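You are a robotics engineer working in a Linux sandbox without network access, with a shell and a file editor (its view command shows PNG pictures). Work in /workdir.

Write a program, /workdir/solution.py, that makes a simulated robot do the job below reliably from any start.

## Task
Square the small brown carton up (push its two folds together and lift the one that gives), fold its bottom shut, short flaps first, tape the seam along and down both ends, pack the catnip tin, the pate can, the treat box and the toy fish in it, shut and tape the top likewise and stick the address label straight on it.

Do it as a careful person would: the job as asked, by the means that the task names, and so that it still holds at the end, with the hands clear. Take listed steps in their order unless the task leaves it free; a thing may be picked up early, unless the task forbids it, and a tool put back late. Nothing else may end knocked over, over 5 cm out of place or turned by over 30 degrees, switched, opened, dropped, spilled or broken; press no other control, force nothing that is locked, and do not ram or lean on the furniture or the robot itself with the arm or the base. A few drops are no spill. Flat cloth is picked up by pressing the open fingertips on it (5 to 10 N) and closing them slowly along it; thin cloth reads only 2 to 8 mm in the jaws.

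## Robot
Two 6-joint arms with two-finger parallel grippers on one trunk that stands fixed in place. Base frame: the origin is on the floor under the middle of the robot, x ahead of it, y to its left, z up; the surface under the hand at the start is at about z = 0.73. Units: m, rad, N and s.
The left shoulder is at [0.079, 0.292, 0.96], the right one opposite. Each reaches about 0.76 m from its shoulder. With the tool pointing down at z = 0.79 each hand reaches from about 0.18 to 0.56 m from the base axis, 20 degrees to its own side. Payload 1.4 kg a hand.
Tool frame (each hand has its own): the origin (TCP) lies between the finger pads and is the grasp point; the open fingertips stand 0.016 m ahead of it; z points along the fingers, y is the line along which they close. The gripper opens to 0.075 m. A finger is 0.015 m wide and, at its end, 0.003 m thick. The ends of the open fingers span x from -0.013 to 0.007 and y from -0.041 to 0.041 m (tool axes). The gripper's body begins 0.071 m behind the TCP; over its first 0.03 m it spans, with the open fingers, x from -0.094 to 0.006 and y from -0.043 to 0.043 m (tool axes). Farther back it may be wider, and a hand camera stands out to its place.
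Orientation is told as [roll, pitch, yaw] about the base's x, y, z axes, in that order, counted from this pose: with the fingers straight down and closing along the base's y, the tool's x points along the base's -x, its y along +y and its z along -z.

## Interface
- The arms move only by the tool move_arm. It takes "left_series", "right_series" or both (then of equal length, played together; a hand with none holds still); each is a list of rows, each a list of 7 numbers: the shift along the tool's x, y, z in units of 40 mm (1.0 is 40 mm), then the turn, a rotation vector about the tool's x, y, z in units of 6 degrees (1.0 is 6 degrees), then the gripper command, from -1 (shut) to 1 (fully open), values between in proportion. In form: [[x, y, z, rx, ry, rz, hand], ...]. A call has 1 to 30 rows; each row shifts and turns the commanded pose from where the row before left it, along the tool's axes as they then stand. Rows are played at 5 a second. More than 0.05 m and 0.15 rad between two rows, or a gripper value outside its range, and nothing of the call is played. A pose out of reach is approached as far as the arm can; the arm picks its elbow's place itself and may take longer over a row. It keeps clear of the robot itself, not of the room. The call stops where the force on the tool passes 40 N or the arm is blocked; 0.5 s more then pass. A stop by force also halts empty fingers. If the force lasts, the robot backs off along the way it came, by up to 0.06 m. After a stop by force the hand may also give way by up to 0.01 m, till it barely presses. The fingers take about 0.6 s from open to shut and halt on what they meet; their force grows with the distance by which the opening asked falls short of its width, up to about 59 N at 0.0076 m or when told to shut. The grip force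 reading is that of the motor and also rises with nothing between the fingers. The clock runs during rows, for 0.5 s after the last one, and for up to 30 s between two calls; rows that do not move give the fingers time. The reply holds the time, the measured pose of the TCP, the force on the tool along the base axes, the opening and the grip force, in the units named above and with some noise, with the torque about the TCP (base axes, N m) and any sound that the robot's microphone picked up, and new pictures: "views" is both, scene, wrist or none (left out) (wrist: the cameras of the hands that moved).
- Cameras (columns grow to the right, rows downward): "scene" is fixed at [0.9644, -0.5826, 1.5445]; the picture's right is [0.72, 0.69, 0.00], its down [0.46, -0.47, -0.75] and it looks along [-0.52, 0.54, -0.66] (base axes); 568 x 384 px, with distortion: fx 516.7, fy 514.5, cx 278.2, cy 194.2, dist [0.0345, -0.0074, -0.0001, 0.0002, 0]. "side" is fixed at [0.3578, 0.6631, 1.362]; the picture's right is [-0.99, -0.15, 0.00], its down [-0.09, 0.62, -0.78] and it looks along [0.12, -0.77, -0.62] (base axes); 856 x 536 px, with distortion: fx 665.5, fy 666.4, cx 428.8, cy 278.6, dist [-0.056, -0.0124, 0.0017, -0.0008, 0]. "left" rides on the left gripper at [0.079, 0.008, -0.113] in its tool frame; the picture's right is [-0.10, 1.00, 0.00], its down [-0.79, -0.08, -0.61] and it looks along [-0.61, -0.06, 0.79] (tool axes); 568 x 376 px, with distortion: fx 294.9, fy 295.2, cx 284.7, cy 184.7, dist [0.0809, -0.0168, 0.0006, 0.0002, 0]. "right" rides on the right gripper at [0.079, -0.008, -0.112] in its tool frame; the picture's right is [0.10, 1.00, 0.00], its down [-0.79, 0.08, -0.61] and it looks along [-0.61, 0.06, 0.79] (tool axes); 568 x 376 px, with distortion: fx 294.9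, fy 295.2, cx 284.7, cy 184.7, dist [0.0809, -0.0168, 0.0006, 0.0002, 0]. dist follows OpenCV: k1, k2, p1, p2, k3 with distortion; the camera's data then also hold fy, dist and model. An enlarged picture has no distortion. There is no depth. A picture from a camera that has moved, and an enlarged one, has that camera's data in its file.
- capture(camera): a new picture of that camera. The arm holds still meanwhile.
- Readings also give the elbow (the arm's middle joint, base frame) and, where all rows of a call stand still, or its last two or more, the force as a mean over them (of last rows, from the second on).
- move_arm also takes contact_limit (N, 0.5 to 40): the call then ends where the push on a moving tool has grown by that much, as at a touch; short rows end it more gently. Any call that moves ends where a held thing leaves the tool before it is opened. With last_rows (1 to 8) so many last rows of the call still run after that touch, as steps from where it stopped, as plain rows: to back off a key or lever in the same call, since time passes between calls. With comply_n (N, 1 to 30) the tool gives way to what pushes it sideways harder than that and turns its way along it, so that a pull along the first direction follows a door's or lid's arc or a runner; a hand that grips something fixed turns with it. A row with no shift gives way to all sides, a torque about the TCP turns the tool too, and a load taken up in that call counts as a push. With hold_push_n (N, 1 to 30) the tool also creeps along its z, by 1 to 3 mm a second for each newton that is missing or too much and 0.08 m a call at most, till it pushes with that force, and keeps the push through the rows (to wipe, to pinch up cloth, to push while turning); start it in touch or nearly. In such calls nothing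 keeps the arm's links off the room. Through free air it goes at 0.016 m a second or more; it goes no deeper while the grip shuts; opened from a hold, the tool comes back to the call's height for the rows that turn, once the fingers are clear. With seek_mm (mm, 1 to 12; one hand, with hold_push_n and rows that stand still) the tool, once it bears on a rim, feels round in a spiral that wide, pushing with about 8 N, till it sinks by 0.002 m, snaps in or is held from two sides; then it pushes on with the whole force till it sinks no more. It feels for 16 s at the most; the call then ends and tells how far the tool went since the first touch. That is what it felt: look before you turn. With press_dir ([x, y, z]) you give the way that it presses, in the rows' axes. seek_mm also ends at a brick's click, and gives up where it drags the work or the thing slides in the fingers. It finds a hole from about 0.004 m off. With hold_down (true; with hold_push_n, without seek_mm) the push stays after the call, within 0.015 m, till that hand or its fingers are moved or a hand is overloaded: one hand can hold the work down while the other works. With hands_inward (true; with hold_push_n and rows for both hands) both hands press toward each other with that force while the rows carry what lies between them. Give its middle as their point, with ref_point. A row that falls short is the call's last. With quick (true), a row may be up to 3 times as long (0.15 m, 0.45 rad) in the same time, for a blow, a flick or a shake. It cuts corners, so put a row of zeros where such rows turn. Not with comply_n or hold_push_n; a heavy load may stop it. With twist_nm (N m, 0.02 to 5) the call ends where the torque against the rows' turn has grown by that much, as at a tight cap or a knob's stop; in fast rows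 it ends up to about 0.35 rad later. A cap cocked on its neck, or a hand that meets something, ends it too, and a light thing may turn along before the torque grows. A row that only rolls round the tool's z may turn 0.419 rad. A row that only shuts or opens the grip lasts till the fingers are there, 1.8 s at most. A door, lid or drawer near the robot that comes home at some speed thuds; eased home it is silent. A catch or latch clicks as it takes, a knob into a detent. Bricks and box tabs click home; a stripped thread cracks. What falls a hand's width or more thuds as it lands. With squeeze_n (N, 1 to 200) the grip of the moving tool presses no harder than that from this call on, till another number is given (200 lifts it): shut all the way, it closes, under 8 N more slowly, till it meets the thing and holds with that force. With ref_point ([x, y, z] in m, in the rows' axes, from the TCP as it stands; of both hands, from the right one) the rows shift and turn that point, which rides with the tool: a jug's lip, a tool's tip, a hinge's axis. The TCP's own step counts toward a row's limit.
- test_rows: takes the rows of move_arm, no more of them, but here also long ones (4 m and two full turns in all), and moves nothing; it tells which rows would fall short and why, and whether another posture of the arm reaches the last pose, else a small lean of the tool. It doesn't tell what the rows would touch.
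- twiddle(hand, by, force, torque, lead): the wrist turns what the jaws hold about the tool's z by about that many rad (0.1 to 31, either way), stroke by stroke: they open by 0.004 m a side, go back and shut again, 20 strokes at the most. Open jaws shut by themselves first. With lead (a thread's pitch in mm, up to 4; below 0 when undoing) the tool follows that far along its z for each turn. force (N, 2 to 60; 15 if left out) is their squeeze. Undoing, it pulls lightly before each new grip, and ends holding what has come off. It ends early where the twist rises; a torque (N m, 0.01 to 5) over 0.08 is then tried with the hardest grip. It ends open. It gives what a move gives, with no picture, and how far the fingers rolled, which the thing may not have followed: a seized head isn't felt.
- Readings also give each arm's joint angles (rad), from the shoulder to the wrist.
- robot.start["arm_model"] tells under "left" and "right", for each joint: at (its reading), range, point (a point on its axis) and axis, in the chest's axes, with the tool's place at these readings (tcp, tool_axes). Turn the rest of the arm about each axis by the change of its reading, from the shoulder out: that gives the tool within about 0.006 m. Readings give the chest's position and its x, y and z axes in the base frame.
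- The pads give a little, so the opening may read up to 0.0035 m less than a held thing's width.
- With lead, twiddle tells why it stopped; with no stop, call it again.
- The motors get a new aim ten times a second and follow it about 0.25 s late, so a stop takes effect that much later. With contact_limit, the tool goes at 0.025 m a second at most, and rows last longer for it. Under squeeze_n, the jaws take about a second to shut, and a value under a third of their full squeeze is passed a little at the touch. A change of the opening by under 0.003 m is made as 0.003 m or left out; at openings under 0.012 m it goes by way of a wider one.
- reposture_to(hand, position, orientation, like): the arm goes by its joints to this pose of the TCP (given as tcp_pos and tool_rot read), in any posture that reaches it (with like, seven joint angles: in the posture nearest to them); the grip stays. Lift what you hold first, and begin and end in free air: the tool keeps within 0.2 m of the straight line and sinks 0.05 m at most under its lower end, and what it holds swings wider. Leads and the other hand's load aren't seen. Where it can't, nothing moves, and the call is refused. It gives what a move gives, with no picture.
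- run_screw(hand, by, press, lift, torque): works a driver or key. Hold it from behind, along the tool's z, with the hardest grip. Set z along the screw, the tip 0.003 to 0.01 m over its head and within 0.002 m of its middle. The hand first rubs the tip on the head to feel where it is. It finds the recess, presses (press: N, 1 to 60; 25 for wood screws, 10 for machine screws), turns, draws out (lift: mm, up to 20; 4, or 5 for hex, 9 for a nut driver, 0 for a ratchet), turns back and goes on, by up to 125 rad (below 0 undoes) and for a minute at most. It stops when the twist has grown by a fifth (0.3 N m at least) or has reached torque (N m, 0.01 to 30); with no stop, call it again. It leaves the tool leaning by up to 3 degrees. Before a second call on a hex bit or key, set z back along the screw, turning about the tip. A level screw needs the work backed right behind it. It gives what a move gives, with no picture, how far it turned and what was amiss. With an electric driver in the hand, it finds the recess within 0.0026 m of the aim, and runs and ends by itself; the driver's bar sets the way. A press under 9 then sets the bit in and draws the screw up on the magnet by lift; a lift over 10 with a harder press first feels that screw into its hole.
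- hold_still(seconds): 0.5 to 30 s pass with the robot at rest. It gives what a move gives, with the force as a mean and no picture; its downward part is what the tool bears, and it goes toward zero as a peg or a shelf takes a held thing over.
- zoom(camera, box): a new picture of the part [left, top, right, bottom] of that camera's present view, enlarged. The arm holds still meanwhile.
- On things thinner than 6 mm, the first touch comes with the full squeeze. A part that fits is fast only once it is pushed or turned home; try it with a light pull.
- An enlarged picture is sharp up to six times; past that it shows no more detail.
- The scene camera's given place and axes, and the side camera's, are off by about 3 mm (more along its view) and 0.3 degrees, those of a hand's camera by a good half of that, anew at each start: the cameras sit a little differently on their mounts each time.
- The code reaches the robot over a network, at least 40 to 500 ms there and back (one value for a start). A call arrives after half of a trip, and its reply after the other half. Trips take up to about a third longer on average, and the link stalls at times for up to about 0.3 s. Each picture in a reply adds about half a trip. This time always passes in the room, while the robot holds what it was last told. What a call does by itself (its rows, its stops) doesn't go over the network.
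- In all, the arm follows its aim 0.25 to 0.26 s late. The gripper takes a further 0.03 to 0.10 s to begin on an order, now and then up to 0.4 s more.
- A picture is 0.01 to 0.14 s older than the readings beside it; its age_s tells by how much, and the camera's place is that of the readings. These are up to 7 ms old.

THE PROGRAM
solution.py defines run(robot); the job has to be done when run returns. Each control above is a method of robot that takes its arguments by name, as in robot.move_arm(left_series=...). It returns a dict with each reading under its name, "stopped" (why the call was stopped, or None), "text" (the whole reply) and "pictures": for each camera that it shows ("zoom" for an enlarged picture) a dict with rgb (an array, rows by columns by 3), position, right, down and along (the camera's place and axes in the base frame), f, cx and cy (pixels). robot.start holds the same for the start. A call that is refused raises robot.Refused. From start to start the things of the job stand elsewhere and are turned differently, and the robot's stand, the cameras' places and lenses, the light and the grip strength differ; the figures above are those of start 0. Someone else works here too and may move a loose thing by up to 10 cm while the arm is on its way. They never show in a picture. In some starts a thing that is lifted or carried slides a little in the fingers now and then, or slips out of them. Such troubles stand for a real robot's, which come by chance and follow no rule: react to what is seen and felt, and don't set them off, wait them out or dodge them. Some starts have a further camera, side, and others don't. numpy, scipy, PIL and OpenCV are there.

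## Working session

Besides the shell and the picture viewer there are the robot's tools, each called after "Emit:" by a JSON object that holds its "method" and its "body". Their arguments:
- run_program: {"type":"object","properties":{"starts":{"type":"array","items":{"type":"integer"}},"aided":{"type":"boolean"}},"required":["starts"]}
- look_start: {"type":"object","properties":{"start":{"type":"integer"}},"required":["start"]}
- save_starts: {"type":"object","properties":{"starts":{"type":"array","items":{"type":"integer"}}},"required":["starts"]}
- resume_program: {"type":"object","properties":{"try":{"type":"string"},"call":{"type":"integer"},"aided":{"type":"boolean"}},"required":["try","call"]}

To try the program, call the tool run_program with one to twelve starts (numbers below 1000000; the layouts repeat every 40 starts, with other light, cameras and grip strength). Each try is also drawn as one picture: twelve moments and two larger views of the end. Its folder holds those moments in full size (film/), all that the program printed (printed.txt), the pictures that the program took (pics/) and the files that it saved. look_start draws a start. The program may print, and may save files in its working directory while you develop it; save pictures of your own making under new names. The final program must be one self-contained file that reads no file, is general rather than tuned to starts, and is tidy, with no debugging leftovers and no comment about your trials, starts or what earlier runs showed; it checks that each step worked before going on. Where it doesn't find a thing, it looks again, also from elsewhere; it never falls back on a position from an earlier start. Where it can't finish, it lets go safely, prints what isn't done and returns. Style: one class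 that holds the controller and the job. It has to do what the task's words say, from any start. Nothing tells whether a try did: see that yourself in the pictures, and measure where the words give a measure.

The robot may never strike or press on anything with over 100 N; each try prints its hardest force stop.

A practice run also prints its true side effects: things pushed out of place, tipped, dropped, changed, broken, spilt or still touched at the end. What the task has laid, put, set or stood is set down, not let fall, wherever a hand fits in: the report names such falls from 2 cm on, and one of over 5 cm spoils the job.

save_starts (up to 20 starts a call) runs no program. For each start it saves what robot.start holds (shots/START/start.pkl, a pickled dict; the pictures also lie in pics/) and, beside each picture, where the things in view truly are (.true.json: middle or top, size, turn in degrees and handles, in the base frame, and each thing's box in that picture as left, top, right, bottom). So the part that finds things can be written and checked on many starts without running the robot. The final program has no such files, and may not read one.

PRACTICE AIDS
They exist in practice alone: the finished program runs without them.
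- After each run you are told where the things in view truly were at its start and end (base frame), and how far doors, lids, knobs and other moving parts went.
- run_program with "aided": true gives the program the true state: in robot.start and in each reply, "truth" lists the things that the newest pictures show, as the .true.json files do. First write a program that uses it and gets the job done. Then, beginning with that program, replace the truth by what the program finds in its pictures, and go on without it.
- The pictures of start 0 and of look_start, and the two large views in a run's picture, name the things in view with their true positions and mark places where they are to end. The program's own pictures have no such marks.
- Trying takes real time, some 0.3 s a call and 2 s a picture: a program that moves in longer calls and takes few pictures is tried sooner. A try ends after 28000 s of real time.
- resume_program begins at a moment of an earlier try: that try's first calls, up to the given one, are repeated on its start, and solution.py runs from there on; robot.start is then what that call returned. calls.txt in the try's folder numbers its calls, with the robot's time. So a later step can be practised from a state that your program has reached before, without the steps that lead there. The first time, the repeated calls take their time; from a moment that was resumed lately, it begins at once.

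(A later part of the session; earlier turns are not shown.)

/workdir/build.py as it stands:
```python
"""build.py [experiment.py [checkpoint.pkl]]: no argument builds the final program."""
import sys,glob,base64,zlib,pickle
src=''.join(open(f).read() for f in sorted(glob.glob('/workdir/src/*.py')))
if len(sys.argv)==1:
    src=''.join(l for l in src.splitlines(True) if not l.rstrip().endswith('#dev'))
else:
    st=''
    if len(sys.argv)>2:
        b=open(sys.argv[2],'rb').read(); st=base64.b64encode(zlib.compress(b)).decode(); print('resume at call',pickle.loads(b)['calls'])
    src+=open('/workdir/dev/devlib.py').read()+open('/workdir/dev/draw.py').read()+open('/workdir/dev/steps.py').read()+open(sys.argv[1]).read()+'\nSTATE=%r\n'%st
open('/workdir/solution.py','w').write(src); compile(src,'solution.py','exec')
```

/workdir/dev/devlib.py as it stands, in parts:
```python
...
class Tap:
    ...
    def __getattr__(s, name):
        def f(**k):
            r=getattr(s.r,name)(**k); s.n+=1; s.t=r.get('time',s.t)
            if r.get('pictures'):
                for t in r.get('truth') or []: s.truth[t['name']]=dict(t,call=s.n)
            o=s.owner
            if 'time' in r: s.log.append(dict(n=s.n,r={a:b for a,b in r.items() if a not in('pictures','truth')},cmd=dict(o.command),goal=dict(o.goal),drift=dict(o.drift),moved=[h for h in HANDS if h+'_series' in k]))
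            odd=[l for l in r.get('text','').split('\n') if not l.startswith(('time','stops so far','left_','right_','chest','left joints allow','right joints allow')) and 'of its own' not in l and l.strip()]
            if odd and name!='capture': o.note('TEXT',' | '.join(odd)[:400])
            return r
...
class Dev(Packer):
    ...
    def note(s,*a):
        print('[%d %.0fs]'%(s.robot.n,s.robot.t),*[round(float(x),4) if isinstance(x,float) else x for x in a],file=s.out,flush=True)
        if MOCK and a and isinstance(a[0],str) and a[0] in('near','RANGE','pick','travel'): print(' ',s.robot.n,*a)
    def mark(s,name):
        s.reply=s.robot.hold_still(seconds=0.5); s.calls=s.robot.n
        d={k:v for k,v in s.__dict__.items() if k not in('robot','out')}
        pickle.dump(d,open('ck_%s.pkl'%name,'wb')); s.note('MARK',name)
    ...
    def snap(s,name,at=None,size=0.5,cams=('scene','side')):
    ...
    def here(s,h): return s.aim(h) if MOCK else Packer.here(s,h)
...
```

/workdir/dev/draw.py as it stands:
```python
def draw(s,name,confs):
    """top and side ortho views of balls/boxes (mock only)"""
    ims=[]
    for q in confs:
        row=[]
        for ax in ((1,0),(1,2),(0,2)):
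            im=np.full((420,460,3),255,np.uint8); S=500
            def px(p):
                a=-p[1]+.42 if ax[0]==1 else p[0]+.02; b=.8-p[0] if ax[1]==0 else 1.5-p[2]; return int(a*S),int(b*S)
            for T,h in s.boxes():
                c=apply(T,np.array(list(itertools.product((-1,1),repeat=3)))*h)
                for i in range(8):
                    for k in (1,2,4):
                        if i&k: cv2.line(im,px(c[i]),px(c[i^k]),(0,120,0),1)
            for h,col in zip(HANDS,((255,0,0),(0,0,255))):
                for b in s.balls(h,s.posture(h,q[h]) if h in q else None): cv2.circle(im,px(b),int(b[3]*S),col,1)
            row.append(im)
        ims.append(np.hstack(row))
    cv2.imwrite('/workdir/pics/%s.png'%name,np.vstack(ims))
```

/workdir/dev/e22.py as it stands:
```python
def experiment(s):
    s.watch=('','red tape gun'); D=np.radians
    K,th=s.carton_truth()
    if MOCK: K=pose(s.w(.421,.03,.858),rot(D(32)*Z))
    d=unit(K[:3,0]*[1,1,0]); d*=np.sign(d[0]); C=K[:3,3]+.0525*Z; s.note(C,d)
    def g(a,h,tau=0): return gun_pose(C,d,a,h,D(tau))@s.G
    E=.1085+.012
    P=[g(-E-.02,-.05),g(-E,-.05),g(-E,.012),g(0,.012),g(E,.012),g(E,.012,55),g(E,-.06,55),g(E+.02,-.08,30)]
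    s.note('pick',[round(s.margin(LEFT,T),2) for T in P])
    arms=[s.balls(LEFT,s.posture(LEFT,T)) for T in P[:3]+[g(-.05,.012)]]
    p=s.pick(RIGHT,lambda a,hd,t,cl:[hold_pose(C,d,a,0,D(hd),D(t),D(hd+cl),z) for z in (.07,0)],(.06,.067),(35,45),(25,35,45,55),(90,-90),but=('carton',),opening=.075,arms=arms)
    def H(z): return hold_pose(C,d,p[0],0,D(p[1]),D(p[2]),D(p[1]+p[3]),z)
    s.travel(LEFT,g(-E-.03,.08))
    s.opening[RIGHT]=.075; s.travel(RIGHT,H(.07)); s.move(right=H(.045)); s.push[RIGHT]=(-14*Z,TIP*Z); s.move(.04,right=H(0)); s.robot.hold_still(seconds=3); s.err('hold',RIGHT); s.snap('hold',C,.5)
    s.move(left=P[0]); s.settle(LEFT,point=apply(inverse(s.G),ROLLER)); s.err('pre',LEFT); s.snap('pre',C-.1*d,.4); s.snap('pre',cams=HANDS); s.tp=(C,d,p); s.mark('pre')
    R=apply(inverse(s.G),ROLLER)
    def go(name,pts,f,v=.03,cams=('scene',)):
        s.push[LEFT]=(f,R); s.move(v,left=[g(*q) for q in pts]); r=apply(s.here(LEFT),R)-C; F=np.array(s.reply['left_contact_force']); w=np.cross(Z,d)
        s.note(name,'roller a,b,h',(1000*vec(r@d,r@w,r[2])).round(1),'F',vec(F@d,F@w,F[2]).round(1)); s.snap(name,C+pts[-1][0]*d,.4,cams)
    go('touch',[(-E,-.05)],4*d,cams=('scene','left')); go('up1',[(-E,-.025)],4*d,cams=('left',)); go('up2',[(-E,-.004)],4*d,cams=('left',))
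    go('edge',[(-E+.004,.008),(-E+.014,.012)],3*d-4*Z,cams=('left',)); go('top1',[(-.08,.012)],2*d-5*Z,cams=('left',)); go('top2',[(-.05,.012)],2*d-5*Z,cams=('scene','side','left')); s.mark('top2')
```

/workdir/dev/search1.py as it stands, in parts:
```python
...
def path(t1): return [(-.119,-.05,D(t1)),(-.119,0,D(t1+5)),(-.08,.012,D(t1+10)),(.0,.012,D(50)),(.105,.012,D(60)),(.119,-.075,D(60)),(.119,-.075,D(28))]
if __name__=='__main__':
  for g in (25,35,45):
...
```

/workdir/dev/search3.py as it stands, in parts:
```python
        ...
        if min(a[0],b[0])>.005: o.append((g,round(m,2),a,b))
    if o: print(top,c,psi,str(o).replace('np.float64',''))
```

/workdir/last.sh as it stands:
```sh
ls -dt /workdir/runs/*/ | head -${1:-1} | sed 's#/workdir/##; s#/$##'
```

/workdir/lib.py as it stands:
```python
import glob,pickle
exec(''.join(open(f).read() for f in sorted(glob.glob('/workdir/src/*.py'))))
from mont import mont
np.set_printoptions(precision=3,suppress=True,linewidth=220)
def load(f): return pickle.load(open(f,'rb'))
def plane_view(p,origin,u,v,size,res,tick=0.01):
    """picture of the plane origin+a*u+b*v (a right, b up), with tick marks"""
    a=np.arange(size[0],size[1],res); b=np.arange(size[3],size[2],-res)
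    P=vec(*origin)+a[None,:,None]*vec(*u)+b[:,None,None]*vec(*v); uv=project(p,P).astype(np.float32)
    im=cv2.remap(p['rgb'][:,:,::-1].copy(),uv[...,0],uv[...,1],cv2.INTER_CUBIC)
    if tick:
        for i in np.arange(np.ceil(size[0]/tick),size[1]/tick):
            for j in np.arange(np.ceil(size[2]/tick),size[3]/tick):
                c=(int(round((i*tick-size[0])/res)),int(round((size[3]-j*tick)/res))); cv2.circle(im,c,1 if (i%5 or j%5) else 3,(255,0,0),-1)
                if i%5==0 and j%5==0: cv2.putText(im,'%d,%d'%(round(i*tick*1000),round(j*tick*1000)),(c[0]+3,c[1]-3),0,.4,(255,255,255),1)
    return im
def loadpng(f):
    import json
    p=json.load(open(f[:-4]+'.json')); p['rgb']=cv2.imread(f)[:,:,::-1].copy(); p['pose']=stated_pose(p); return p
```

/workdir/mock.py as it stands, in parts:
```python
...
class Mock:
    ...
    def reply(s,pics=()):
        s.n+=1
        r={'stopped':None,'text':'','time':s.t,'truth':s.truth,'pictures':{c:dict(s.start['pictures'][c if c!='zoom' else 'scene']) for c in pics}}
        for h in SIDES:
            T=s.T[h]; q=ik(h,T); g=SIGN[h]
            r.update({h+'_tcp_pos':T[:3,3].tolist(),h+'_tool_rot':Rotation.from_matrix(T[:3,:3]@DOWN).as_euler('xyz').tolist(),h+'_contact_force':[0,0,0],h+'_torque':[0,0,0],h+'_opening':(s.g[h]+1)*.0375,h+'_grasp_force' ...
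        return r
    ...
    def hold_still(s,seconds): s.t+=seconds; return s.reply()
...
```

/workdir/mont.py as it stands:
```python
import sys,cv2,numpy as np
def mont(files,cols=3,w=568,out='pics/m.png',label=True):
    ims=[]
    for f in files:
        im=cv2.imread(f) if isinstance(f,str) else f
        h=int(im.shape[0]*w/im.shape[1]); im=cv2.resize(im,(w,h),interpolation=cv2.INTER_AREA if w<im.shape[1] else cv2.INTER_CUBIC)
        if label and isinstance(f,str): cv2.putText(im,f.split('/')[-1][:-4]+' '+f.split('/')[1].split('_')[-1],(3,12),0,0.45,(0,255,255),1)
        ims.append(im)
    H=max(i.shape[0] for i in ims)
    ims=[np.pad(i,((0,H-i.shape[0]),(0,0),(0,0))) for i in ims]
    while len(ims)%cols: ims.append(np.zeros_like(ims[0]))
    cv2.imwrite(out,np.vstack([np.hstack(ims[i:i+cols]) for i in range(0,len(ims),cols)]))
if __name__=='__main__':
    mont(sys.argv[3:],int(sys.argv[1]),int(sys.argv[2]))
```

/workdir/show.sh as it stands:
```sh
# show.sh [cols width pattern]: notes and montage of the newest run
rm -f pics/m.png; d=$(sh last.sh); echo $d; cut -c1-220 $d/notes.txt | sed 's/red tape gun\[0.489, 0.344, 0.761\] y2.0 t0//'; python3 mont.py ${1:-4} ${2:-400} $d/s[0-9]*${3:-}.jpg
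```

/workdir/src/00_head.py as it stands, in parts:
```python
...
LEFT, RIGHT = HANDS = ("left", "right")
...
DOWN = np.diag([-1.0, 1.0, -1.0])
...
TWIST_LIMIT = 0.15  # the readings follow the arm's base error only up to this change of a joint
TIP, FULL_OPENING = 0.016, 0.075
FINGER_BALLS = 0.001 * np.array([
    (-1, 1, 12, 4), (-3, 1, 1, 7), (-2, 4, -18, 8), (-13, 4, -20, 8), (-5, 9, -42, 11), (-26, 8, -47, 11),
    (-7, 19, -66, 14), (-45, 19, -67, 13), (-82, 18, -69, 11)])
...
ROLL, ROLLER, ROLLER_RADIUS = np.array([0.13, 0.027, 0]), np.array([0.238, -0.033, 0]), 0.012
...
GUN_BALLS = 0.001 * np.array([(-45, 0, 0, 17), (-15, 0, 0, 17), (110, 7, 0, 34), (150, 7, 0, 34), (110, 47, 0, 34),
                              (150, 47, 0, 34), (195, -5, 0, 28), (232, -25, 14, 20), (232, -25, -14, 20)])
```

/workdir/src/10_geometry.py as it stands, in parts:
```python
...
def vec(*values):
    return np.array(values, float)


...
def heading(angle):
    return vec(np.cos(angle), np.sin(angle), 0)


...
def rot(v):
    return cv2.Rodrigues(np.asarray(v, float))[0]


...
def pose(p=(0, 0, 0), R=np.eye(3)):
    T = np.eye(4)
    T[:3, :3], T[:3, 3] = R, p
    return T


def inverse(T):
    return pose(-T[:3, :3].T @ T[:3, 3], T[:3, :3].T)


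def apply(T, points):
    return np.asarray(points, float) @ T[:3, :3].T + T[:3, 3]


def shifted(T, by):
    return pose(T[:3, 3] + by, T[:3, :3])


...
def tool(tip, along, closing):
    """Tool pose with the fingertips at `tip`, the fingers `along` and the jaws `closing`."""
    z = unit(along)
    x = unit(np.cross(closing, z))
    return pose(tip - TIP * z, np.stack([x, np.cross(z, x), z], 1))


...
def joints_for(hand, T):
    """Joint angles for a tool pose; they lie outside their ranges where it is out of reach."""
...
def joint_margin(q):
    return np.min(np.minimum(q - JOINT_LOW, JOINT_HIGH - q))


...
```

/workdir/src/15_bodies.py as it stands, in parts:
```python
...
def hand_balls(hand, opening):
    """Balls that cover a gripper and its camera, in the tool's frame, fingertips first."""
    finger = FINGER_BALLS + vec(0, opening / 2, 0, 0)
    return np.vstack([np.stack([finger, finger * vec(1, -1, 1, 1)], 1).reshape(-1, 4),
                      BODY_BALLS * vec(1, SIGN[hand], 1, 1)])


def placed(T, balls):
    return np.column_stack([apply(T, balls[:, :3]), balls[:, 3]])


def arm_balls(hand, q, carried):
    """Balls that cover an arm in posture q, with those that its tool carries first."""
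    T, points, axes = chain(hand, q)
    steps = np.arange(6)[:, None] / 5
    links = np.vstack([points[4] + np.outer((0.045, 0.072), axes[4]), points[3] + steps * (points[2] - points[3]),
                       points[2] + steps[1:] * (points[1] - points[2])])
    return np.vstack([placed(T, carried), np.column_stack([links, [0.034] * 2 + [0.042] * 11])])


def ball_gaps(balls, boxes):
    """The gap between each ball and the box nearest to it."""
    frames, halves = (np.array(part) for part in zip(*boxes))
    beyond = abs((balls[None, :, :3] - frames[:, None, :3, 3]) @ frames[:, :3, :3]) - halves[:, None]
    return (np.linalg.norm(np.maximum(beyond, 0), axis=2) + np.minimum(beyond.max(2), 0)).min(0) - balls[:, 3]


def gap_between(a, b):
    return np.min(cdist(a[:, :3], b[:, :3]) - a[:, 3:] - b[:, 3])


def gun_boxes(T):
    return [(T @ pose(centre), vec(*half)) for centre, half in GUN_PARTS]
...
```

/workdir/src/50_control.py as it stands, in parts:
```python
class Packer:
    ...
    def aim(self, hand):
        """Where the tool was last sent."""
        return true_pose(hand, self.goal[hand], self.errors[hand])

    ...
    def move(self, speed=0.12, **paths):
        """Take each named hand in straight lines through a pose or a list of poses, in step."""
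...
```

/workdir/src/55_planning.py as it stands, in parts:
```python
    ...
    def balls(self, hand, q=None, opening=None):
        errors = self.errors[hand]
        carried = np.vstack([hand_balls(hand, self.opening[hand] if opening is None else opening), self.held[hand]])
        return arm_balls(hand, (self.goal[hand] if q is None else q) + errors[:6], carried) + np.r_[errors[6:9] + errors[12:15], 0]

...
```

```bash
cd /workdir && cat > dev/search4.py <<'E'
import sys; sys.path.insert(0,'/workdir')
from lib import *
D=np.radians
def gun_pose(C,d,a,h,tau):
    gx=-(Z*np.cos(tau)+d*np.sin(tau)); gy=-(d*np.cos(tau)-Z*np.sin(tau)); R=np.stack([gx,gy,np.cross(gx,gy)],1)
    return pose(C+a*d+h*Z-R@ROLLER,R)
def hold_pose(C,d,a,b,hd,tilt,cl,z=0):
    w=np.cross(Z,d); psi=np.arctan2(d[1],d[0]); al=heading(psi+hd)*np.sin(tilt)-Z*np.cos(tilt); y=heading(psi+cl)
    return tool(C+a*d+b*w+z*Z,al-y*(al@y),y)
def AB(h,T,o,extra=np.zeros((0,4))):
    B=arm_balls(h,joints_for(h,T),np.vstack([hand_balls(h,o),extra])); return B
def gap(L,R):
    M=cdist(L[:,:3],R[:,:3])-L[:,3:]-R[:,3]; n=len(L)
    M[:32,-13:]-=.03; M[-13:]-=.03; return M.min()
E=.1205
P1=[(-E,-.05,0),(-E,.012,0),(-.05,.012,0)]
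P2=[(-.05,.012,0),(0,.012,10),(.05,.012,20),(E,.012,30),(E,.012,55),(E,-.07,55),(E+.02,-.07,28)]
def best_hold(C,d,LA,both):
    best=(-9,)
    for a in ((.03,.06,.08) if both else (-.04,0,.04)):
        for hd in ((-30,0,20,40) if both else (60,90,120)):
          if both and a+.0375*abs(np.sin(D(hd)))>.09: continue
          for cl in (90,-90):
            for t in (20,35,50):
                T=hold_pose(C,d,a,0 if both else -.06,D(hd),D(t),D(hd+cl))
                m=min(joint_margin(joints_for(RIGHT,shifted(T,z*Z))) for z in (0,.06 if both else .02))
                if m/8<best[0]: continue
                B=AB(RIGHT,T,.075 if both else .03); g=min(gap(a_,B) for a_ in LA)
                best=max(best,(round(float(min(m/8,g)),3),a,hd,cl,t))
    return best
if __name__=='__main__':
 for top in (.911,.837):
  for c in ((.36,0),(.42,-.04),(.42,.03),(.42,.1),(.48,.03),(.48,.12),(.54,.06)):
   o=[]
   for psi in (-15,0,10,20,30):
    for g in (0,20):
        G=pose((.04,0,-.009),rot(-D(g)*Y)@DOWN@rot(np.pi*Z)); C=vec(*c,top); d=heading(D(psi)); TP=[gun_pose(C,d,a,h,D(t))@G for a,h,t in P1+P2]
        m=min(joint_margin(joints_for(LEFT,T)) for T in TP)
        if m<.1: continue
        LA=[AB(LEFT,T,.022,placed(inverse(G),GUN_BALLS)) for T in TP]
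        a=best_hold(C,d,LA[:3],True); b=best_hold(C,d,LA[3:],False)
        o.append((round(min(m/8,a[0],b[0]),3),psi,g,round(float(m),2),a,b))
   for x in sorted(o)[::-1][:3]: print(top,c,str(x).replace('np.float64',''))
E
time python3 dev/search4.py
```

```text
0.911 (0.36, 0) (0.002, 10, 0, 0.3, (0.002, 0.06, 40, 90, 50), (0.03, 0.04, 90, -90, 50))
0.911 (0.36, 0) (-0.009, 20, 0, 0.4, (-0.009, 0.06, 40, 90, 50), (0.03, 0.04, 90, -90, 50))
0.911 (0.36, 0) (-0.018, 30, 20, 0.28, (-0.018, 0.03, 40, 90, 50), (0.026, -0.04, 90, -90, 50))
0.911 (0.42, -0.04) (-0.028, 30, 0, 0.58, (-0.028, 0.06, 40, 90, 50), (0.026, 0.04, 60, -90, 50))
0.911 (0.42, 0.03) (-0.01, 20, 0, 0.15, (-0.01, 0.06, 40, 90, 50), (0.029, 0, 90, -90, 50))
0.911 (0.42, 0.03) (-0.02, 30, 0, 0.45, (-0.02, 0.03, 40, 90, 50), (0.016, -0.04, 90, -90, 35))
0.911 (0.42, 0.1) (-0.004, 20, 0, 0.1, (-0.004, 0.06, 40, 90, 50), (0.029, 0, 90, -90, 50))
0.911 (0.42, 0.1) (-0.014, 30, 0, 0.32, (-0.014, 0.06, 40, 90, 50), (0.018, -0.04, 90, -90, 35))
0.837 (0.36, 0) (0.008, 10, 0, 0.2, (0.008, 0.06, 40, 90, 20), (0.03, 0.04, 90, -90, 50))
0.837 (0.36, 0) (0.0, 20, 0, 0.26, (0.0, 0.06, 40, 90, 20), (0.03, 0.04, 90, -90, 50))
0.837 (0.36, 0) (-0.017, 30, 20, 0.28, (-0.017, 0.06, 40, 90, 35), (0.03, 0.04, 90, -90, 50))
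0.837 (0.42, -0.04) (-0.016, 20, 0, 0.3, (-0.016, 0.06, 40, 90, 20), (0.029, 0, 90, -90, 50))
0.837 (0.42, -0.04) (-0.023, 30, 0, 0.44, (-0.023, 0.06, 40, 90, 35), (0.026, 0.04, 60, -90, 50))
0.837 (0.42, 0.03) (-0.01, 20, 0, 0.3, (-0.01, 0.06, 40, 90, 50), (0.03, 0.04, 90, -90, 50))
0.837 (0.42, 0.03) (-0.02, 30, 0, 0.37, (-0.02, 0.03, 40, 90, 50), (0.028, -0.04, 90, -90, 50))
0.837 (0.42, 0.1) (-0.004, 20, 0, 0.14, (-0.004, 0.06, 40, 90, 50), (0.03, 0.04, 90, -90, 50))
0.837 (0.42, 0.1) (-0.014, 30, 0, 0.18, (-0.014, 0.06, 40, 90, 50), (0.028, -0.04, 90, -90, 50))
0.837 (0.48, 0.03) (-0.024, 30, 0, 0.17, (-0.024, 0.06, 40, 90, 50), (0.019, -0.04, 60, -90, 50))
real	0m1.146s
user	0m1.267s
sys	0m0.052s
```

```bash
cd /workdir && cat > dev/search5.py <<'E'
import sys; sys.path.insert(0,'/workdir')
from dev.search4 import *
STAND=[(pose((0, 0, 0.83)), vec(0.15, 0.45, 0.035)), (pose((-0.04, 0, 1.2)), vec(0.03, 0.03, 0.35))]
P1=[(-E,-.05,0),(-E,.012,0),(-.02,.012,0)]
P2=[(-.02,.012,0),(.05,.012,10),(E,.012,20),(E,.012,55),(E,-.07,55),(E+.02,-.07,28)]
def best_hold(C,d,LA,both):
    best=(-9,)
    for a in ((.06,.08,.03) if both else (-.04,0,.04)):
        for hd in ((180,160,140,200,220) if both else (60,90,120)):
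          if both and a+.0375*abs(np.sin(D(hd)))>.09: continue
          for cl in (90,-90):
            for t in (0,20,35,50):
                T=hold_pose(C,d,a,0 if both else -.06,D(hd),D(t),D(hd+cl))
                m=min(joint_margin(joints_for(LEFT,shifted(T,z*Z))) for z in (0,.06 if both else .02))
                if m/8<best[0]: continue
                B=AB(LEFT,T,.075 if both else .03); g=min(gap(a_,B) for a_ in LA)
                best=max(best,(round(float(min(m/8,g)),3),a,hd,cl,t))
    return best
for top in (.911,.837):
  for c in ((.36,0),(.42,-.04),(.42,.03),(.42,.1),(.48,-.03),(.48,.05),(.48,.14),(.54,0),(.54,.1)):
   o=[]
   for psi in (90,105,120,135,150,165,180):
    for g in (0,20):
        G=pose((.04,0,-.009),rot(-D(g)*Y)@DOWN@rot(np.pi*Z)); C=vec(*c,top); d=heading(D(psi)); TP=[gun_pose(C,d,a,h,D(t))@G for a,h,t in P1+P2]
        m=min(joint_margin(joints_for(RIGHT,T)) for T in TP)
        if m<.1: continue
        LA=[AB(RIGHT,T,.022,placed(inverse(G),GUN_BALLS)) for T in TP]; st=min(ball_gaps(b,STAND).min() for b in LA)
        a=best_hold(C,d,LA[:3],True); b=best_hold(C,d,LA[3:],False)
        o.append((round(min(m/8,a[0],b[0],st),3),psi,g,round(float(m),2),round(st,3),a,b))
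   for x in sorted(o)[::-1][:3]: print(top,c,str(x).replace('np.float64',''))
E
time python3 dev/search5.py
```

```text
0.911 (0.36, 0) ((-0.003), 150, 0, 0.33, (-0.003), (0.073, 0.08, 180, 90, 50), (0.026, 0.04, 90, -90, 50))
0.911 (0.36, 0) (-0.003, 135, 0, 0.49, (0.009), (0.071, 0.06, 180, 90, 50), (-0.003, 0.04, 120, -90, 50))
0.911 (0.36, 0) ((-0.007), 165, 0, 0.22, (-0.007), (0.09, 0.08, 180, 90, 50), (0.03, 0.04, 90, -90, 50))
0.911 (0.42, -0.04) ((0.026), 165, 20, 0.2, (0.036), (0.09, 0.08, 180, 90, 50), (0.03, 0.04, 90, -90, 50))
0.911 (0.42, -0.04) (0.017, 150, 20, 0.67, (0.029), (0.09, 0.08, 180, 90, 50), (0.017, 0.04, 90, -90, 35))
0.911 (0.42, -0.04) (0.017, 150, 0, 0.28, (0.053), (0.088, 0.08, 180, 90, 50), (0.017, 0.04, 90, -90, 35))
0.911 (0.42, 0.03) (0.03, 165, 0, 0.27, (0.053), (0.088, 0.08, 180, 90, 50), (0.03, 0.04, 90, -90, 50))
0.911 (0.42, 0.03) (0.029, 150, 0, 0.38, (0.045), (0.078, 0.08, 180, 90, 50), (0.029, 0, 120, -90, 50))
0.911 (0.42, 0.03) ((0.025), 150, 20, 0.73, (0.025), (0.078, 0.08, 180, 90, 50), (0.025, 0, 120, -90, 50))
0.911 (0.42, 0.1) (0.024, 165, 0, 0.35, (0.053), (0.069, 0.06, 180, 90, 50), (0.024, 0.04, 90, -90, 50))
0.911 (0.42, 0.1) (-0.012, 150, 0, 0.51, (0.042), (0.069, 0.06, 180, 90, 50), (-0.012, 0.04, 120, -90, 50))
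0.911 (0.42, 0.1) (-0.025, 150, 20, 0.58, (0.025), (0.069, 0.06, 180, 90, 50), (-0.025, 0.04, 90, -90, 50))
0.911 (0.48, -0.03) ((0.022), 165, 0, 0.18, (0.053), (0.088, 0.08, 180, 90, 50), (0.03, 0.04, 90, -90, 50))
0.911 (0.48, -0.03) (0.019, 150, 20, 0.28, (0.053), (0.09, 0.08, 180, 90, 50), (0.019, 0.04, 120, -90, 50))
0.911 (0.48, -0.03) (0.019, 150, 0, 0.31, (0.053), (0.09, 0.08, 180, 90, 50), (0.019, 0.04, 120, -90, 50))
0.911 (0.48, 0.05) (0.023, 165, 0, 0.3, (0.053), (0.088, 0.08, 180, 90, 50), (0.023, 0.04, 90, -90, 35))
0.911 (0.48, 0.05) (0.022, 150, 0, 0.43, (0.053), (0.09, 0.08, 180, 90, 50), (0.022, 0.04, 120, -90, 50))
0.911 (0.48, 0.05) (-0.037, 135, 0, 0.62, (0.053), (0.09, 0.08, 180, 90, 50), (-0.037, 0.04, 120, -90, 35))
0.911 (0.48, 0.14) (-0.029, 150, 0, 0.62, (0.053), (0.079, 0.08, 180, 90, 50), (-0.029, 0.04, 120, -90, 50))
0.911 (0.48, 0.14) (-0.067, 135, 0, 0.68, (0.053), (0.09, 0.08, 180, 90, 50), (-0.067, 0.04, 120, -90, 50))
0.911 (0.54, 0) (0.029, 150, 0, 0.38, (0.053), (0.09, 0.08, 180, 90, 50), (0.029, 0, 120, -90, 50))
0.911 (0.54, 0) (-0.097, 135, 20, 0.24, (0.053), (0.09, 0.08, 180, 90, 50), (-0.097, 0.04, 60, 90, 0))
0.911 (0.54, 0) (-0.097, 135, 0, 0.55, (0.053), (0.09, 0.08, 180, 90, 50), (-0.097, 0.04, 60, 90, 0))
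0.911 (0.54, 0.1) (-0.076, 135, 0, 0.77, (0.053), (0.09, 0.08, 180, 90, 50), (-0.076, 0.04, 90, 90, 0))
0.837 (0.36, 0) ((-0.021), 135, 0, 0.24, (-0.021), (0.058, 0.06, 160, 90, 50), (-0.004, 0.04, 90, -90, 50))
0.837 (0.36, 0) (-0.022, 135, 20, 0.42, (0.001), (0.058, 0.06, 160, 90, 50), (-0.022, 0.04, 120, -90, 50))
0.837 (0.36, 0) ((-0.024), 150, 20, 0.57, (-0.024), (0.06, 0.06, 180, 90, 50), (0.03, 0.04, 90, -90, 50))
0.837 (0.42, -0.04) ((0.011), 165, 20, 0.18, (0.011), (0.09, 0.08, 180, 90, 50), (0.03, 0.04, 90, -90, 50))
0.837 (0.42, -0.04) ((0.008), 150, 20, 0.53, (0.008), (0.084, 0.08, 180, 90, 50), (0.03, 0.04, 90, -90, 50))
0.837 (0.42, -0.04) ((0.004), 135, 0, 0.13, (0.004), (0.079, 0.08, 180, 90, 50), (0.016, 0.04, 120, -90, 50))
0.837 (0.42, 0.03) ((0.011), 165, 20, 0.4, (0.011), (0.071, 0.08, 180, 90, 50), (0.03, 0.04, 90, -90, 50))
0.837 (0.42, 0.03) ((0.008), 150, 20, 0.67, (0.008), (0.067, 0.06, 180, 90, 50), (0.028, 0, 120, -90, 50))
0.837 (0.42, 0.03) (-0.023, 135, 0, 0.33, (0.004), (0.068, 0.06, 180, 90, 50), (-0.023, 0.04, 120, -90, 50))
0.837 (0.42, 0.1) ((0.011), 165, 20, 0.43, (0.011), (0.056, 0.06, 200, 90, 50), (0.03, 0.04, 90, -90, 50))
0.837 (0.42, 0.1) (-0.012, 150, 0, 0.28, (-0.004), (0.055, 0.06, 160, 90, 50), (-0.012, 0.04, 90, -90, 50))
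0.837 (0.42, 0.1) (-0.033, 150, 20, 0.73, (0.008), (0.055, 0.06, 160, 90, 50), (-0.033, 0.04, 120, -90, 50))
0.837 (0.48, -0.03) (0.019, 150, 20, 0.5, (0.023), (0.09, 0.08, 180, 90, 50), (0.019, 0.04, 120, -90, 50))
0.837 (0.48, -0.03) (-0.0, 135, 0, 0.19, (0.026), (0.09, 0.08, 180, 90, 50), (-0.0, 0.04, 120, -90, 50))
0.837 (0.48, -0.03) (-0.02, 135, 20, 0.67, (0.053), (0.09, 0.08, 180, 90, 50), (-0.02, 0.04, 120, -90, 50))
0.837 (0.48, 0.05) ((0.02), 150, 0, 0.16, (0.026), (0.076, 0.08, 180, 90, 50), (0.022, 0.04, 120, -90, 50))
0.837 (0.48, 0.05) (0.008, 150, 20, 0.64, (0.023), (0.076, 0.08, 180, 90, 50), (0.008, 0.04, 120, -90, 50))
0.837 (0.48, 0.05) (-0.043, 135, 0, 0.42, (0.026), (0.082, 0.08, 180, 90, 50), (-0.043, 0.04, 120, -90, 50))
0.837 (0.48, 0.14) ((0.019), 165, 0, 0.17, (0.019), (0.067, 0.06, 180, 90, 50), (0.029, 0, 120, -90, 50))
0.837 (0.48, 0.14) (-0.029, 150, 0, 0.42, (0.026), (0.068, 0.06, 180, 90, 50), (-0.029, 0.04, 120, -90, 50))
0.837 (0.48, 0.14) (-0.053, 150, 20, 0.25, (0.023), (0.068, 0.06, 180, 90, 50), (-0.053, 0.04, 90, -90, 35))
0.837 (0.54, 0) (-0.066, 135, 0, 0.32, (0.037), (0.09, 0.08, 180, 90, 50), (-0.066, 0.04, 60, 90, 0))
0.837 (0.54, 0) (-0.079, 135, 20, 0.72, (0.053), (0.09, 0.08, 180, 90, 50), (-0.079, 0.04, 60, 90, 0))
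0.837 (0.54, 0) (-0.082, 120, 20, 0.51, (0.053), (0.09, 0.08, 180, 90, 50), (-0.082, 0.04, 60, 90, 0))
0.837 (0.54, 0.1) (-0.001, 150, 0, 0.34, (0.031), (0.09, 0.08, 180, 90, 50), (-0.001, 0.04, 120, 90, 50))
0.837 (0.54, 0.1) (-0.068, 135, 0, 0.63, (0.039), (0.09, 0.08, 180, 90, 50), (-0.068, 0.04, 120, -90, 20))
0.837 (0.54, 0.1) (-0.073, 135, 20, 0.47, (0.053), (0.09, 0.08, 180, 90, 50), (-0.073, 0.04, 120, 90, 35))
real	0m4.307s
user	0m4.332s
sys	0m0.080s
```

```bash
cd /workdir && python3 - <<'E'
s=open('src/15_bodies.py').read()
s=s.replace('''def gap_between(a, b):
    return np.min(cdist(a[:, :3], b[:, :3]) - a[:, 3:] - b[:, 3])
''','''def gap_between(a, b):
    """The gap between two arms, less the berth that the robot itself keeps round their links."""
    radii = [balls[:, 3] + LINK_BERTH * (balls[:, 3] == LINK_RADIUS) for balls in (a, b)]
    return np.min(cdist(a[:, :3], b[:, :3]) - radii[0][:, None] - radii[1])
''').replace("[0.034] * 2 + [0.042] * 11","[0.034] * 2 + [LINK_RADIUS] * 11")
open('src/15_bodies.py','w').write(s)
s=open('src/00_head.py').read()
s=s.replace("TIP, FULL_OPENING = 0.016, 0.075\n","TIP, FULL_OPENING = 0.016, 0.075\nLINK_RADIUS, LINK_BERTH = 0.042, 0.03\n")
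open('src/00_head.py','w').write(s)
s=open('dev/e22.py').read()
s=s.replace("for z in (.07,0)],(.06,.067),(35,45),(25,35,45,55)","for z in (0,)],(.055,.04,.03),(55,65,70),(45,55)")
s=s.replace("def H(z): return hold_pose(C,d,p[0],0,D(p[1]),D(p[2]),D(p[1]+p[3]),z)","def H(z,hd=45): return hold_pose(C,d,p[0],0,D(hd),D(p[2]),D(hd+p[3]),z)")
s=s.replace("s.move(.04,right=H(0));","s.move(.04,right=[H(0),H(0,p[1])]);").replace("g(-E-.03,.08)","g(-E-.03,.12)").replace("g(-E-.02,-.05)","g(-E-.012,-.05)").replace("; s.snap('hold',C,.5)","")
open('dev/e22.py','w').write(s)
E
python3 build.py dev/e22.py runs/044_start0/ck_gun.pkl && python3 mock.py
```

```text
resume at call 332
  334 pick [np.float64(0.53), np.float64(0.52), np.float64(0.72), np.float64(0.77), np.float64(0.83), np.float64(0.51), np.float64(0.51), np.float64(0.58)]
  334 pick right 0.95 [0.055, 70, 45, -90]
  335 RANGE right [0.48 0.5  1.51 0.59 0.59 2.46]
  335 near {'arms': -3}
  336 RANGE right [0.48 0.53 1.58 0.5  0.59 2.46]
  336 near {'arms': -3}
  337 RANGE right [0.48 0.59 1.67 0.35 0.59 2.46]
  337 near {'arms': -3}
mock ok 30 calls 36 s
```

```bash
cd /workdir && sed -i 's/(45,55),(90,-90)/(45,55),(90,)/' dev/e22.py && python3 build.py dev/e22.py runs/044_start0/ck_gun.pkl && python3 mock.py
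```

```text
resume at call 332
  334 pick [np.float64(0.53), np.float64(0.52), np.float64(0.72), np.float64(0.77), np.float64(0.83), np.float64(0.51), np.float64(0.51), np.float64(0.58)]
  334 pick right 0.58 [0.04, 70, 55, 90]
  335 near {'arms': -16}
  336 near {'arms': -18}
  337 near {'arms': -18}
  339 near {'arms': -4}
mock ok 30 calls 34 s
```

```bash
cd /workdir && sed -i 's/s.travel(LEFT,g(-E-.03,.12))/s.travel(LEFT,shifted(g(-E-.03,.08),.07*np.cross(Z,d)))/; s/def g(a,h,tau=0)/def g(a,h,tau=6)/; s/s.move(left=P\[0\])/s.move(left=[g(-E-.02,.04),P[0]])/' dev/e22.py && python3 build.py dev/e22.py runs/044_start0/ck_gun.pkl && python3 mock.py
```

```text
resume at call 332
  334 pick [np.float64(0.53), np.float64(0.53), np.float64(0.72), np.float64(0.81), np.float64(0.78), np.float64(0.51), np.float64(0.51), np.float64(0.58)]
  334 pick right 0.61 [0.055, 70, 55, 90]
  340 near {'arms': 2}
mock ok 31 calls 35 s
```

Emit:
{"method": "resume_program", "body": {"try": "044_start0", "call": 332, "aided": true}}

```text
start 0: the program ran to its end; ended at 648 s after 34 calls; force stops 0; side effects: kitten carton back bottom is still touched; kitten carton front bottom is still touched; craft tape gun is still touched; picture: runs/046_start0/film.png
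truly, at the start (base frame, m): small brown carton middle [0.46, 0.14, 0.734], turned -90.0 degrees; catnip tin middle [0.368, -0.196, 0.75], turned 91.0 degrees; small brown carton inside top [0.415, 0.14, 0.81], turned -90.0 degrees; pate can middle [0.418, -0.288, 0.747], turned -147.0 degrees; treat box middle [0.448, -0.195, 0.748], turned -87.0 degrees; toy fish middle [0.657, -0.101, 0.743], turned -46.0 degrees; address label middle [0.59, -0.24, 0.807], turned -90.0 degrees; small brown carton left bottom flap middle [0.375, 0.17, 0.74], turned to 0.0 degrees (shut 90.0, open 0.0); small brown carton front bottom flap middle [0.371, 0.14, 0.734], turned to 0.0 degrees (shut 90.0, open 0.0); small brown carton left wall middle [0.46, 0.17, 0.74], turned to 2.0 degrees (shut 90.0, open 0.0); small brown carton back bottom flap middle [0.371, -0.01, 0.743], turned to 0.0 degrees (shut 90.0, open 0.0); small brown carton left top flap middle [0.545, 0.17, 0.74], turned to 0.0 degrees (shut 90.0, open 0.0); small brown carton front top flap middle [0.549, 0.14, 0.734], turned to 0.0 degrees (shut 90.0, open 0.0); small brown carton back wall middle [0.46, -0.01, 0.743], turned to 178.0 degrees (shut 90.0, open 0.0); small brown carton right bottom flap middle [0.375, -0.04, 0.736], turned to -0.0 degrees (shut 90.0, open 0.0); red tape gun middle [0.489, 0.344, 0.761], turned 2.0 degrees
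truly, at the end (base frame, m): small brown carton middle [0.403, 0.109, 0.858], turned -151.0 degrees; catnip tin middle [0.327, -0.403, 0.748], turned 91.0 degrees; pate can middle [0.32, -0.488, 0.745], turned -148.0 degrees; treat box middle [0.423, -0.421, 0.746], turned -87.0 degrees; toy fish middle [0.657, -0.101, 0.743], turned -46.0 degrees; address label middle [0.59, -0.24, 0.807], turned -90.0 degrees; small brown carton back bottom flap middle [0.453, 0.005, 0.909], turned to 90.4 degrees (shut 90.0, open 0.0); small brown carton left bottom flap middle [0.497, 0.075, 0.902], turned to 94.1 degrees (shut 90.0, open 0.0); small brown carton front bottom flap middle [0.422, 0.076, 0.909], turned to 90.4 degrees (shut 90.0, open 0.0); red tape gun middle [0.319, -0.017, 1.02], turned 179.0 degrees; small brown carton back wall middle [0.472, -0.028, 0.858], turned to 92.6 degrees (shut 90.0, open 0.0); small brown carton left wall middle [0.531, 0.092, 0.858], turned to 87.4 degrees (shut 90.0, open 0.0); small brown carton right bottom flap middle [0.378, 0.006, 0.901], turned to 95.6 degrees (shut 90.0, open 0.0); small brown carton right wall middle [0.344, -0.011, 0.858], turned to 87.4 degrees (shut 90.0, open 0.0); small brown carton left top flap middle [0.531, 0.092, 0.774], turned to 0.1 degrees (shut 90.0, open 0.0); small brown carton back top flap middle [0.471, -0.027, 0.77], turned to 2.1 degrees (shut 90.0, open 0.0)
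truly, parts that move: small brown carton left bottom flap turns from 90 (shut) to 0 (open) degrees: 0 at the start, 0 to 94.1 on the way, 94.1 at the end; small brown carton front bottom flap turns from 90 (shut) to 0 (open) degrees: 0 at the start, 0 to 90.4 on the way, 90.4 at the end; small brown carton left wall turns from 90 (shut) to 0 (open) degrees: 2 at the start, 2 to 87.4 on the way, 87.4 at the end; small brown carton back bottom flap turns from 90 (shut) to 0 (open) degrees: 0 at the start, 0 to 90.4 on the way, 90.4 at the end; small brown carton left top flap turns from 90 (shut) to 0 (open) degrees: 0 at the start, 0 to 0.1 on the way, 0.1 at the end; small brown carton front top flap turns from 90 (shut) to 0 (open) degrees: 0 at the start, 0 to 1.3 on the way, 1.3 at the end; small brown carton back wall turns from 90 (shut) to 0 (open) degrees: 178 at the start, 92.6 to 178 on the way, 92.6 at the end; small brown carton right bottom flap turns from 90 (shut) to 0 (open) degrees: -0 at the start, -0 to 95.6 on the way, 95.6 at the end
```

```bash
cd /workdir && sh show.sh 4 440
```

```text
runs/046_start0
[334 0s] [0.412 0.023 0.911] [0.855 0.519 0.   ]
[334 0s] pick [np.float64(0.52), np.float64(0.52), np.float64(0.72), np.float64(0.81), np.float64(0.77), np.float64(0.5), np.float64(0.5), np.float64(0.58)]
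[334 0s] pick right 0.67 [0.055, 70, 55, 90]
[339 630s] hold right tip [0.465 0.052 0.916] err mm [5.5 0.7 5.7] deg [ 0.5 -0.4 -1. ] F [-3.5, -0.1, 14.9] open 0.0749
[344 636s] pre left tip [ 0.302 -0.074  1.064] err mm [ 0.4 -0.7  4.3] deg [-0.4 -0.5 -0.9] F [0.0, -0.5, -5.7] open 0.0218
[346 636s] SNAP pre red tape gun[0.275, -0.063, 1.016] y-124.0 t93 [0.382, 0.093, 0.858] y-148.0 t90 bb=90 bt=2 bw=93 fb=90 lb=94 lt=0 lw=87 rb=96 rw=87
[348 636s] SNAP pre red tape gun[0.275, -0.063, 1.016] y-124.0 t93 [0.382, 0.093, 0.858] y-148.0 t90 bb=90 bw=93 fb=90 lb=94 lt=0 lw=87 rb=96 rw=87
[349 637s] MARK pre
[350 638s] TEXT heard: rip
[350 638s] touch roller a,b,h [-115.7   -0.2  -46.6] F [-5.6  2.8 -5.9]
[353 638s] SNAP touch red tape gun[0.287, -0.055, 1.016] y-121.0 t93 [0.383, 0.093, 0.858] y-148.0 t90 bb=90 bw=93 fb=90 lb=94 lt=0 lw=87 rb=96 rw=87
[354 640s] TEXT heard: rip
[354 640s] up1 roller a,b,h [-115.3    1.8  -34.8] F [-4.5  0.1 -7.5]
[355 640s] SNAP up1 red tape gun[0.29, -0.057, 1.027] y-139.0 t91 [0.383, 0.093, 0.858] y-148.0 t90 bb=90 bw=93 fb=90 lb=94 lt=0 lw=87 rb=96 rw=87
[356 642s] TEXT heard: rip
[356 642s] up2 roller a,b,h [-115.6    1.9  -12.5] F [-4.8 -1.1 -7.2]
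[357 642s] SNAP up2 red tape gun[0.29, -0.057, 1.049] y-139.0 t91 [0.383, 0.093, 0.858] y-148.0 t90 bb=90 bw=93 fb=90 lb=94 lt=0 lw=87 rb=96 rw=87
[358 643s] edge roller a,b,h [-113.7   32.1  -26.8] F [-5.1  2.  -6.9]
[359 643s] SNAP edge red tape gun[0.288, -0.042, 1.033] y176.0 t84 [0.383, 0.093, 0.858] y-148.0 t90 bb=90 bw=93 fb=90 lb=94 lt=0 lw=87 rb=96 rw=87
[360 645s] top1 roller a,b,h [-109.7   41.9  -36.6] F [-6.6  2.7 -5.8]
[361 645s] SNAP top1 red tape gun[0.297, -0.032, 1.024] y178.0 t82 [0.384, 0.095, 0.858] y-149.0 t90 bb=90 bw=93 fb=90 lb=94 lt=0 lw=87 rb=96 rw=87
[362 647s] TEXT heard: snap
[362 647s] top2 roller a,b,h [-88.2  45.3 -40.7] F [-6.   3.  -4.8]
[365 647s] SNAP top2 red tape gun[0.319, -0.018, 1.02] y179.0 t81 [0.403, 0.109, 0.858] y-151.0 t90 bb=90 bt=2 bw=93 fb=90 lb=94 lt=0 lw=87 rb=96 rw=87
[366 648s] MARK top2
```

View /workdir/pics/m.png

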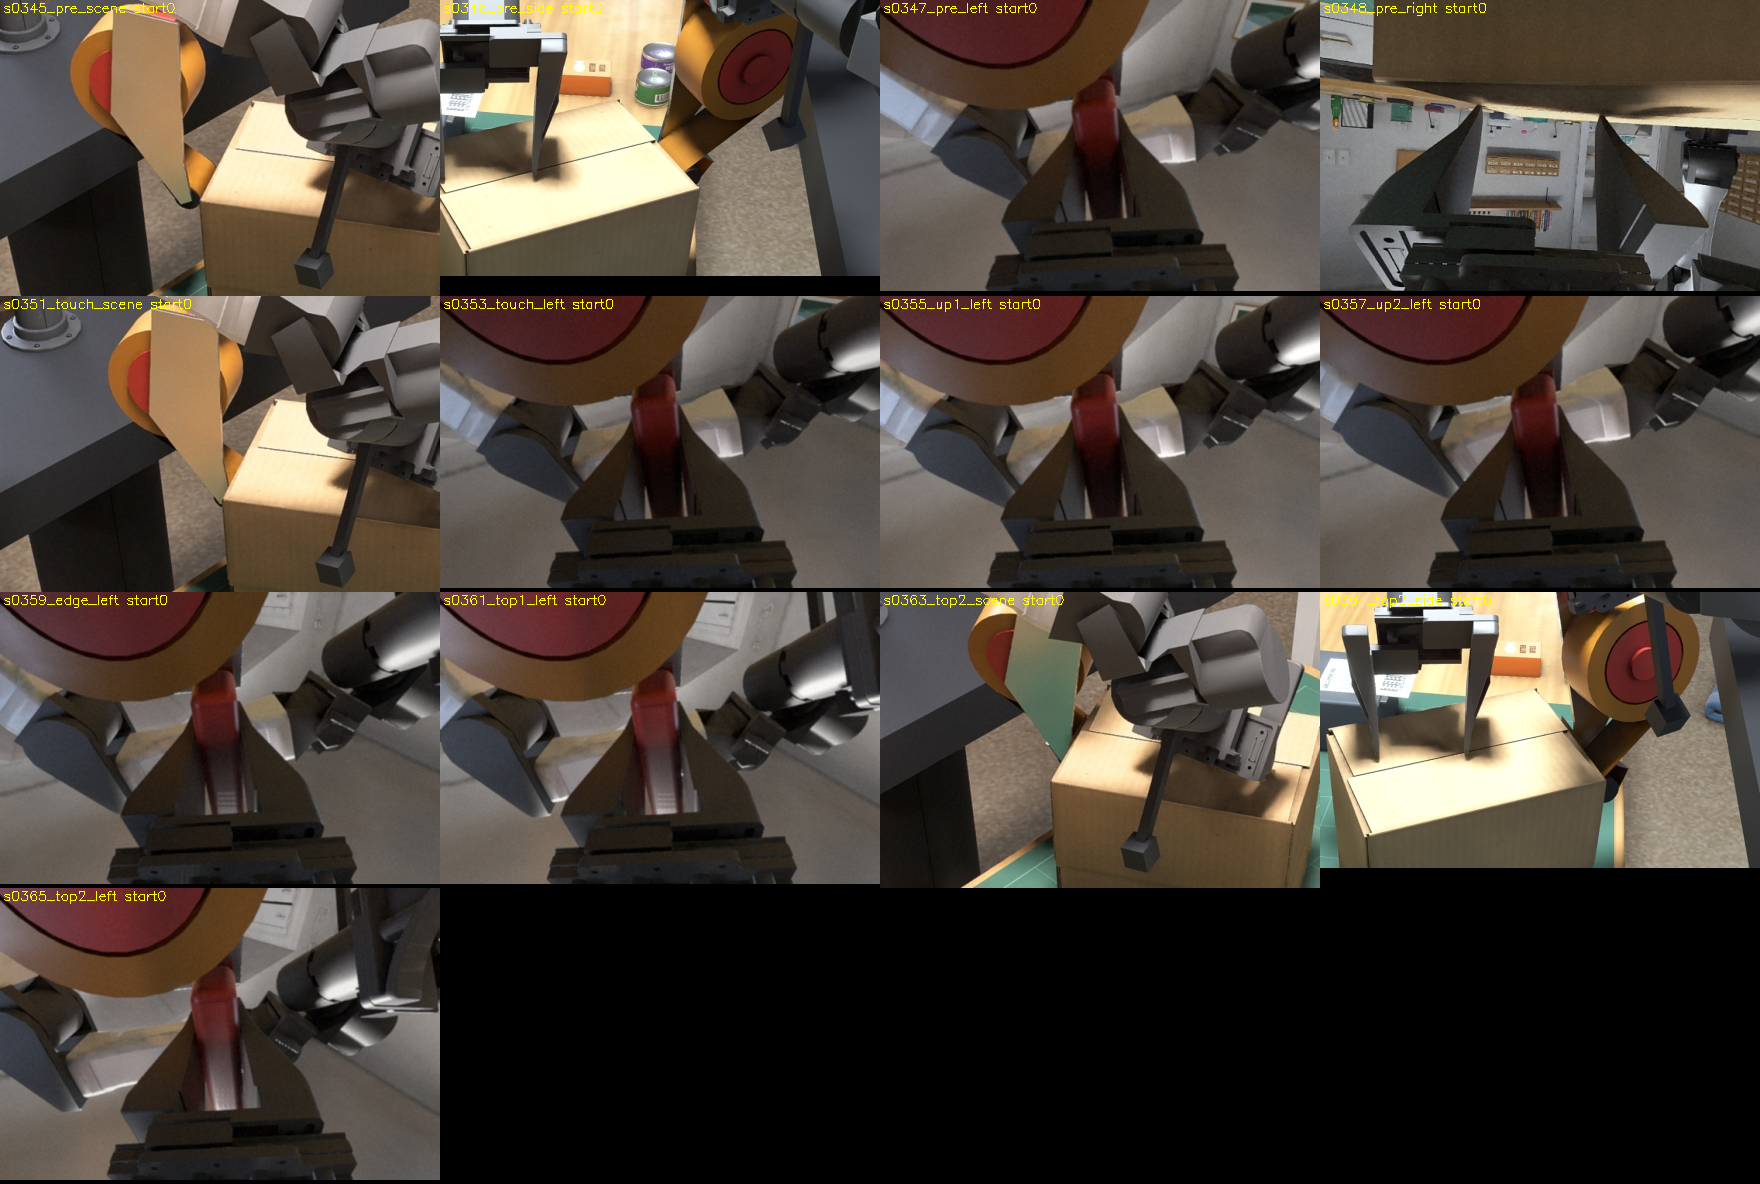

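```bash
cd /workdir && cat >> dev/steps.py <<'E'
EH,RR=.1085,.012
def path(t):
    """roller place (a,h) and outward normal at arc length t from the top's middle"""
    g,t=np.sign(t) or 1,abs(t); ang=np.clip((t-EH)/RR,0,np.pi/2); n=vec(g*np.sin(ang),np.cos(ang))
    return vec(g*min(t,EH),-max(0,t-EH-RR*np.pi/2))+RR*n,n
def roll_to(s,h,C,d,t0,t1,tau,F=4.5,step=.012,log=1):
    R=apply(inverse(s.G),ROLLER); B=np.stack([d,Z]); ts=np.arange(-.22,.22,.001); PP=np.array([path(t)[0] for t in ts]); w=np.cross(Z,d)
    for t in np.linspace(t0,t1,2+int(abs(t1-t0)/step))[1:]:
        r=apply(s.here(h),R)-C; tm=ts[np.argmin(np.linalg.norm(PP-B@r,axis=1))]; n=path(tm)[1]
        s.push[h]=((-F*n+2*vec(n[1],-n[0]))@B,R); s.move(.04,**{h:gun_pose(C,d,*path(t)[0],np.radians(tau(t)))@s.G})
        r=apply(s.here(h),R)-C; f=np.array(s.reply[h+'_contact_force']); gx=(s.here(h)@inverse(s.G))[:3,0]
        if log: s.note('t',round(t*1000),'abh',(1000*vec(r@d,r@w,r[2])).round(),'tau',round(np.degrees(np.arctan2(-gx@d,-gx[2]))),'F',vec(f@d,f@w,f[2]+4).round(),re.findall('heard: (.*)',s.reply['text']))
E
sed -i "s/'left joints allow','right joints allow'))/'left joints allow','right joints allow','heard: rip'))/" dev/devlib.py
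cat > dev/e23.py <<'E'
def experiment(s):
    s.watch=('',); D=np.radians; C,d,p=s.tp; R=apply(inverse(s.G),ROLLER)
    s.push[LEFT]=(4*d,R); s.move(.03,left=gun_pose(C,d,-.1205,-.055,D(6))@s.G)
    roll_to(s,LEFT,C,d,-.182,-.05,lambda t:6); s.snap('top',C-.05*d,.4); s.mark('top')
    s.push[RIGHT]=None; s.move(.04,right=shifted(s.aim(RIGHT),.03*Z)); s.robot.hold_still(seconds=2); s.snap('free',C,.4)
    s.push[LEFT]=None; s.move(.04,left=shifted(s.aim(LEFT),.012*Z+.01*d)); s.robot.hold_still(seconds=4); s.snap('free2',C,.4)
E
python3 build.py dev/e23.py runs/046_start0/ck_pre.pkl && python3 mock.py
```

```text
resume at call 349
mock ok 24 calls 24 s
```

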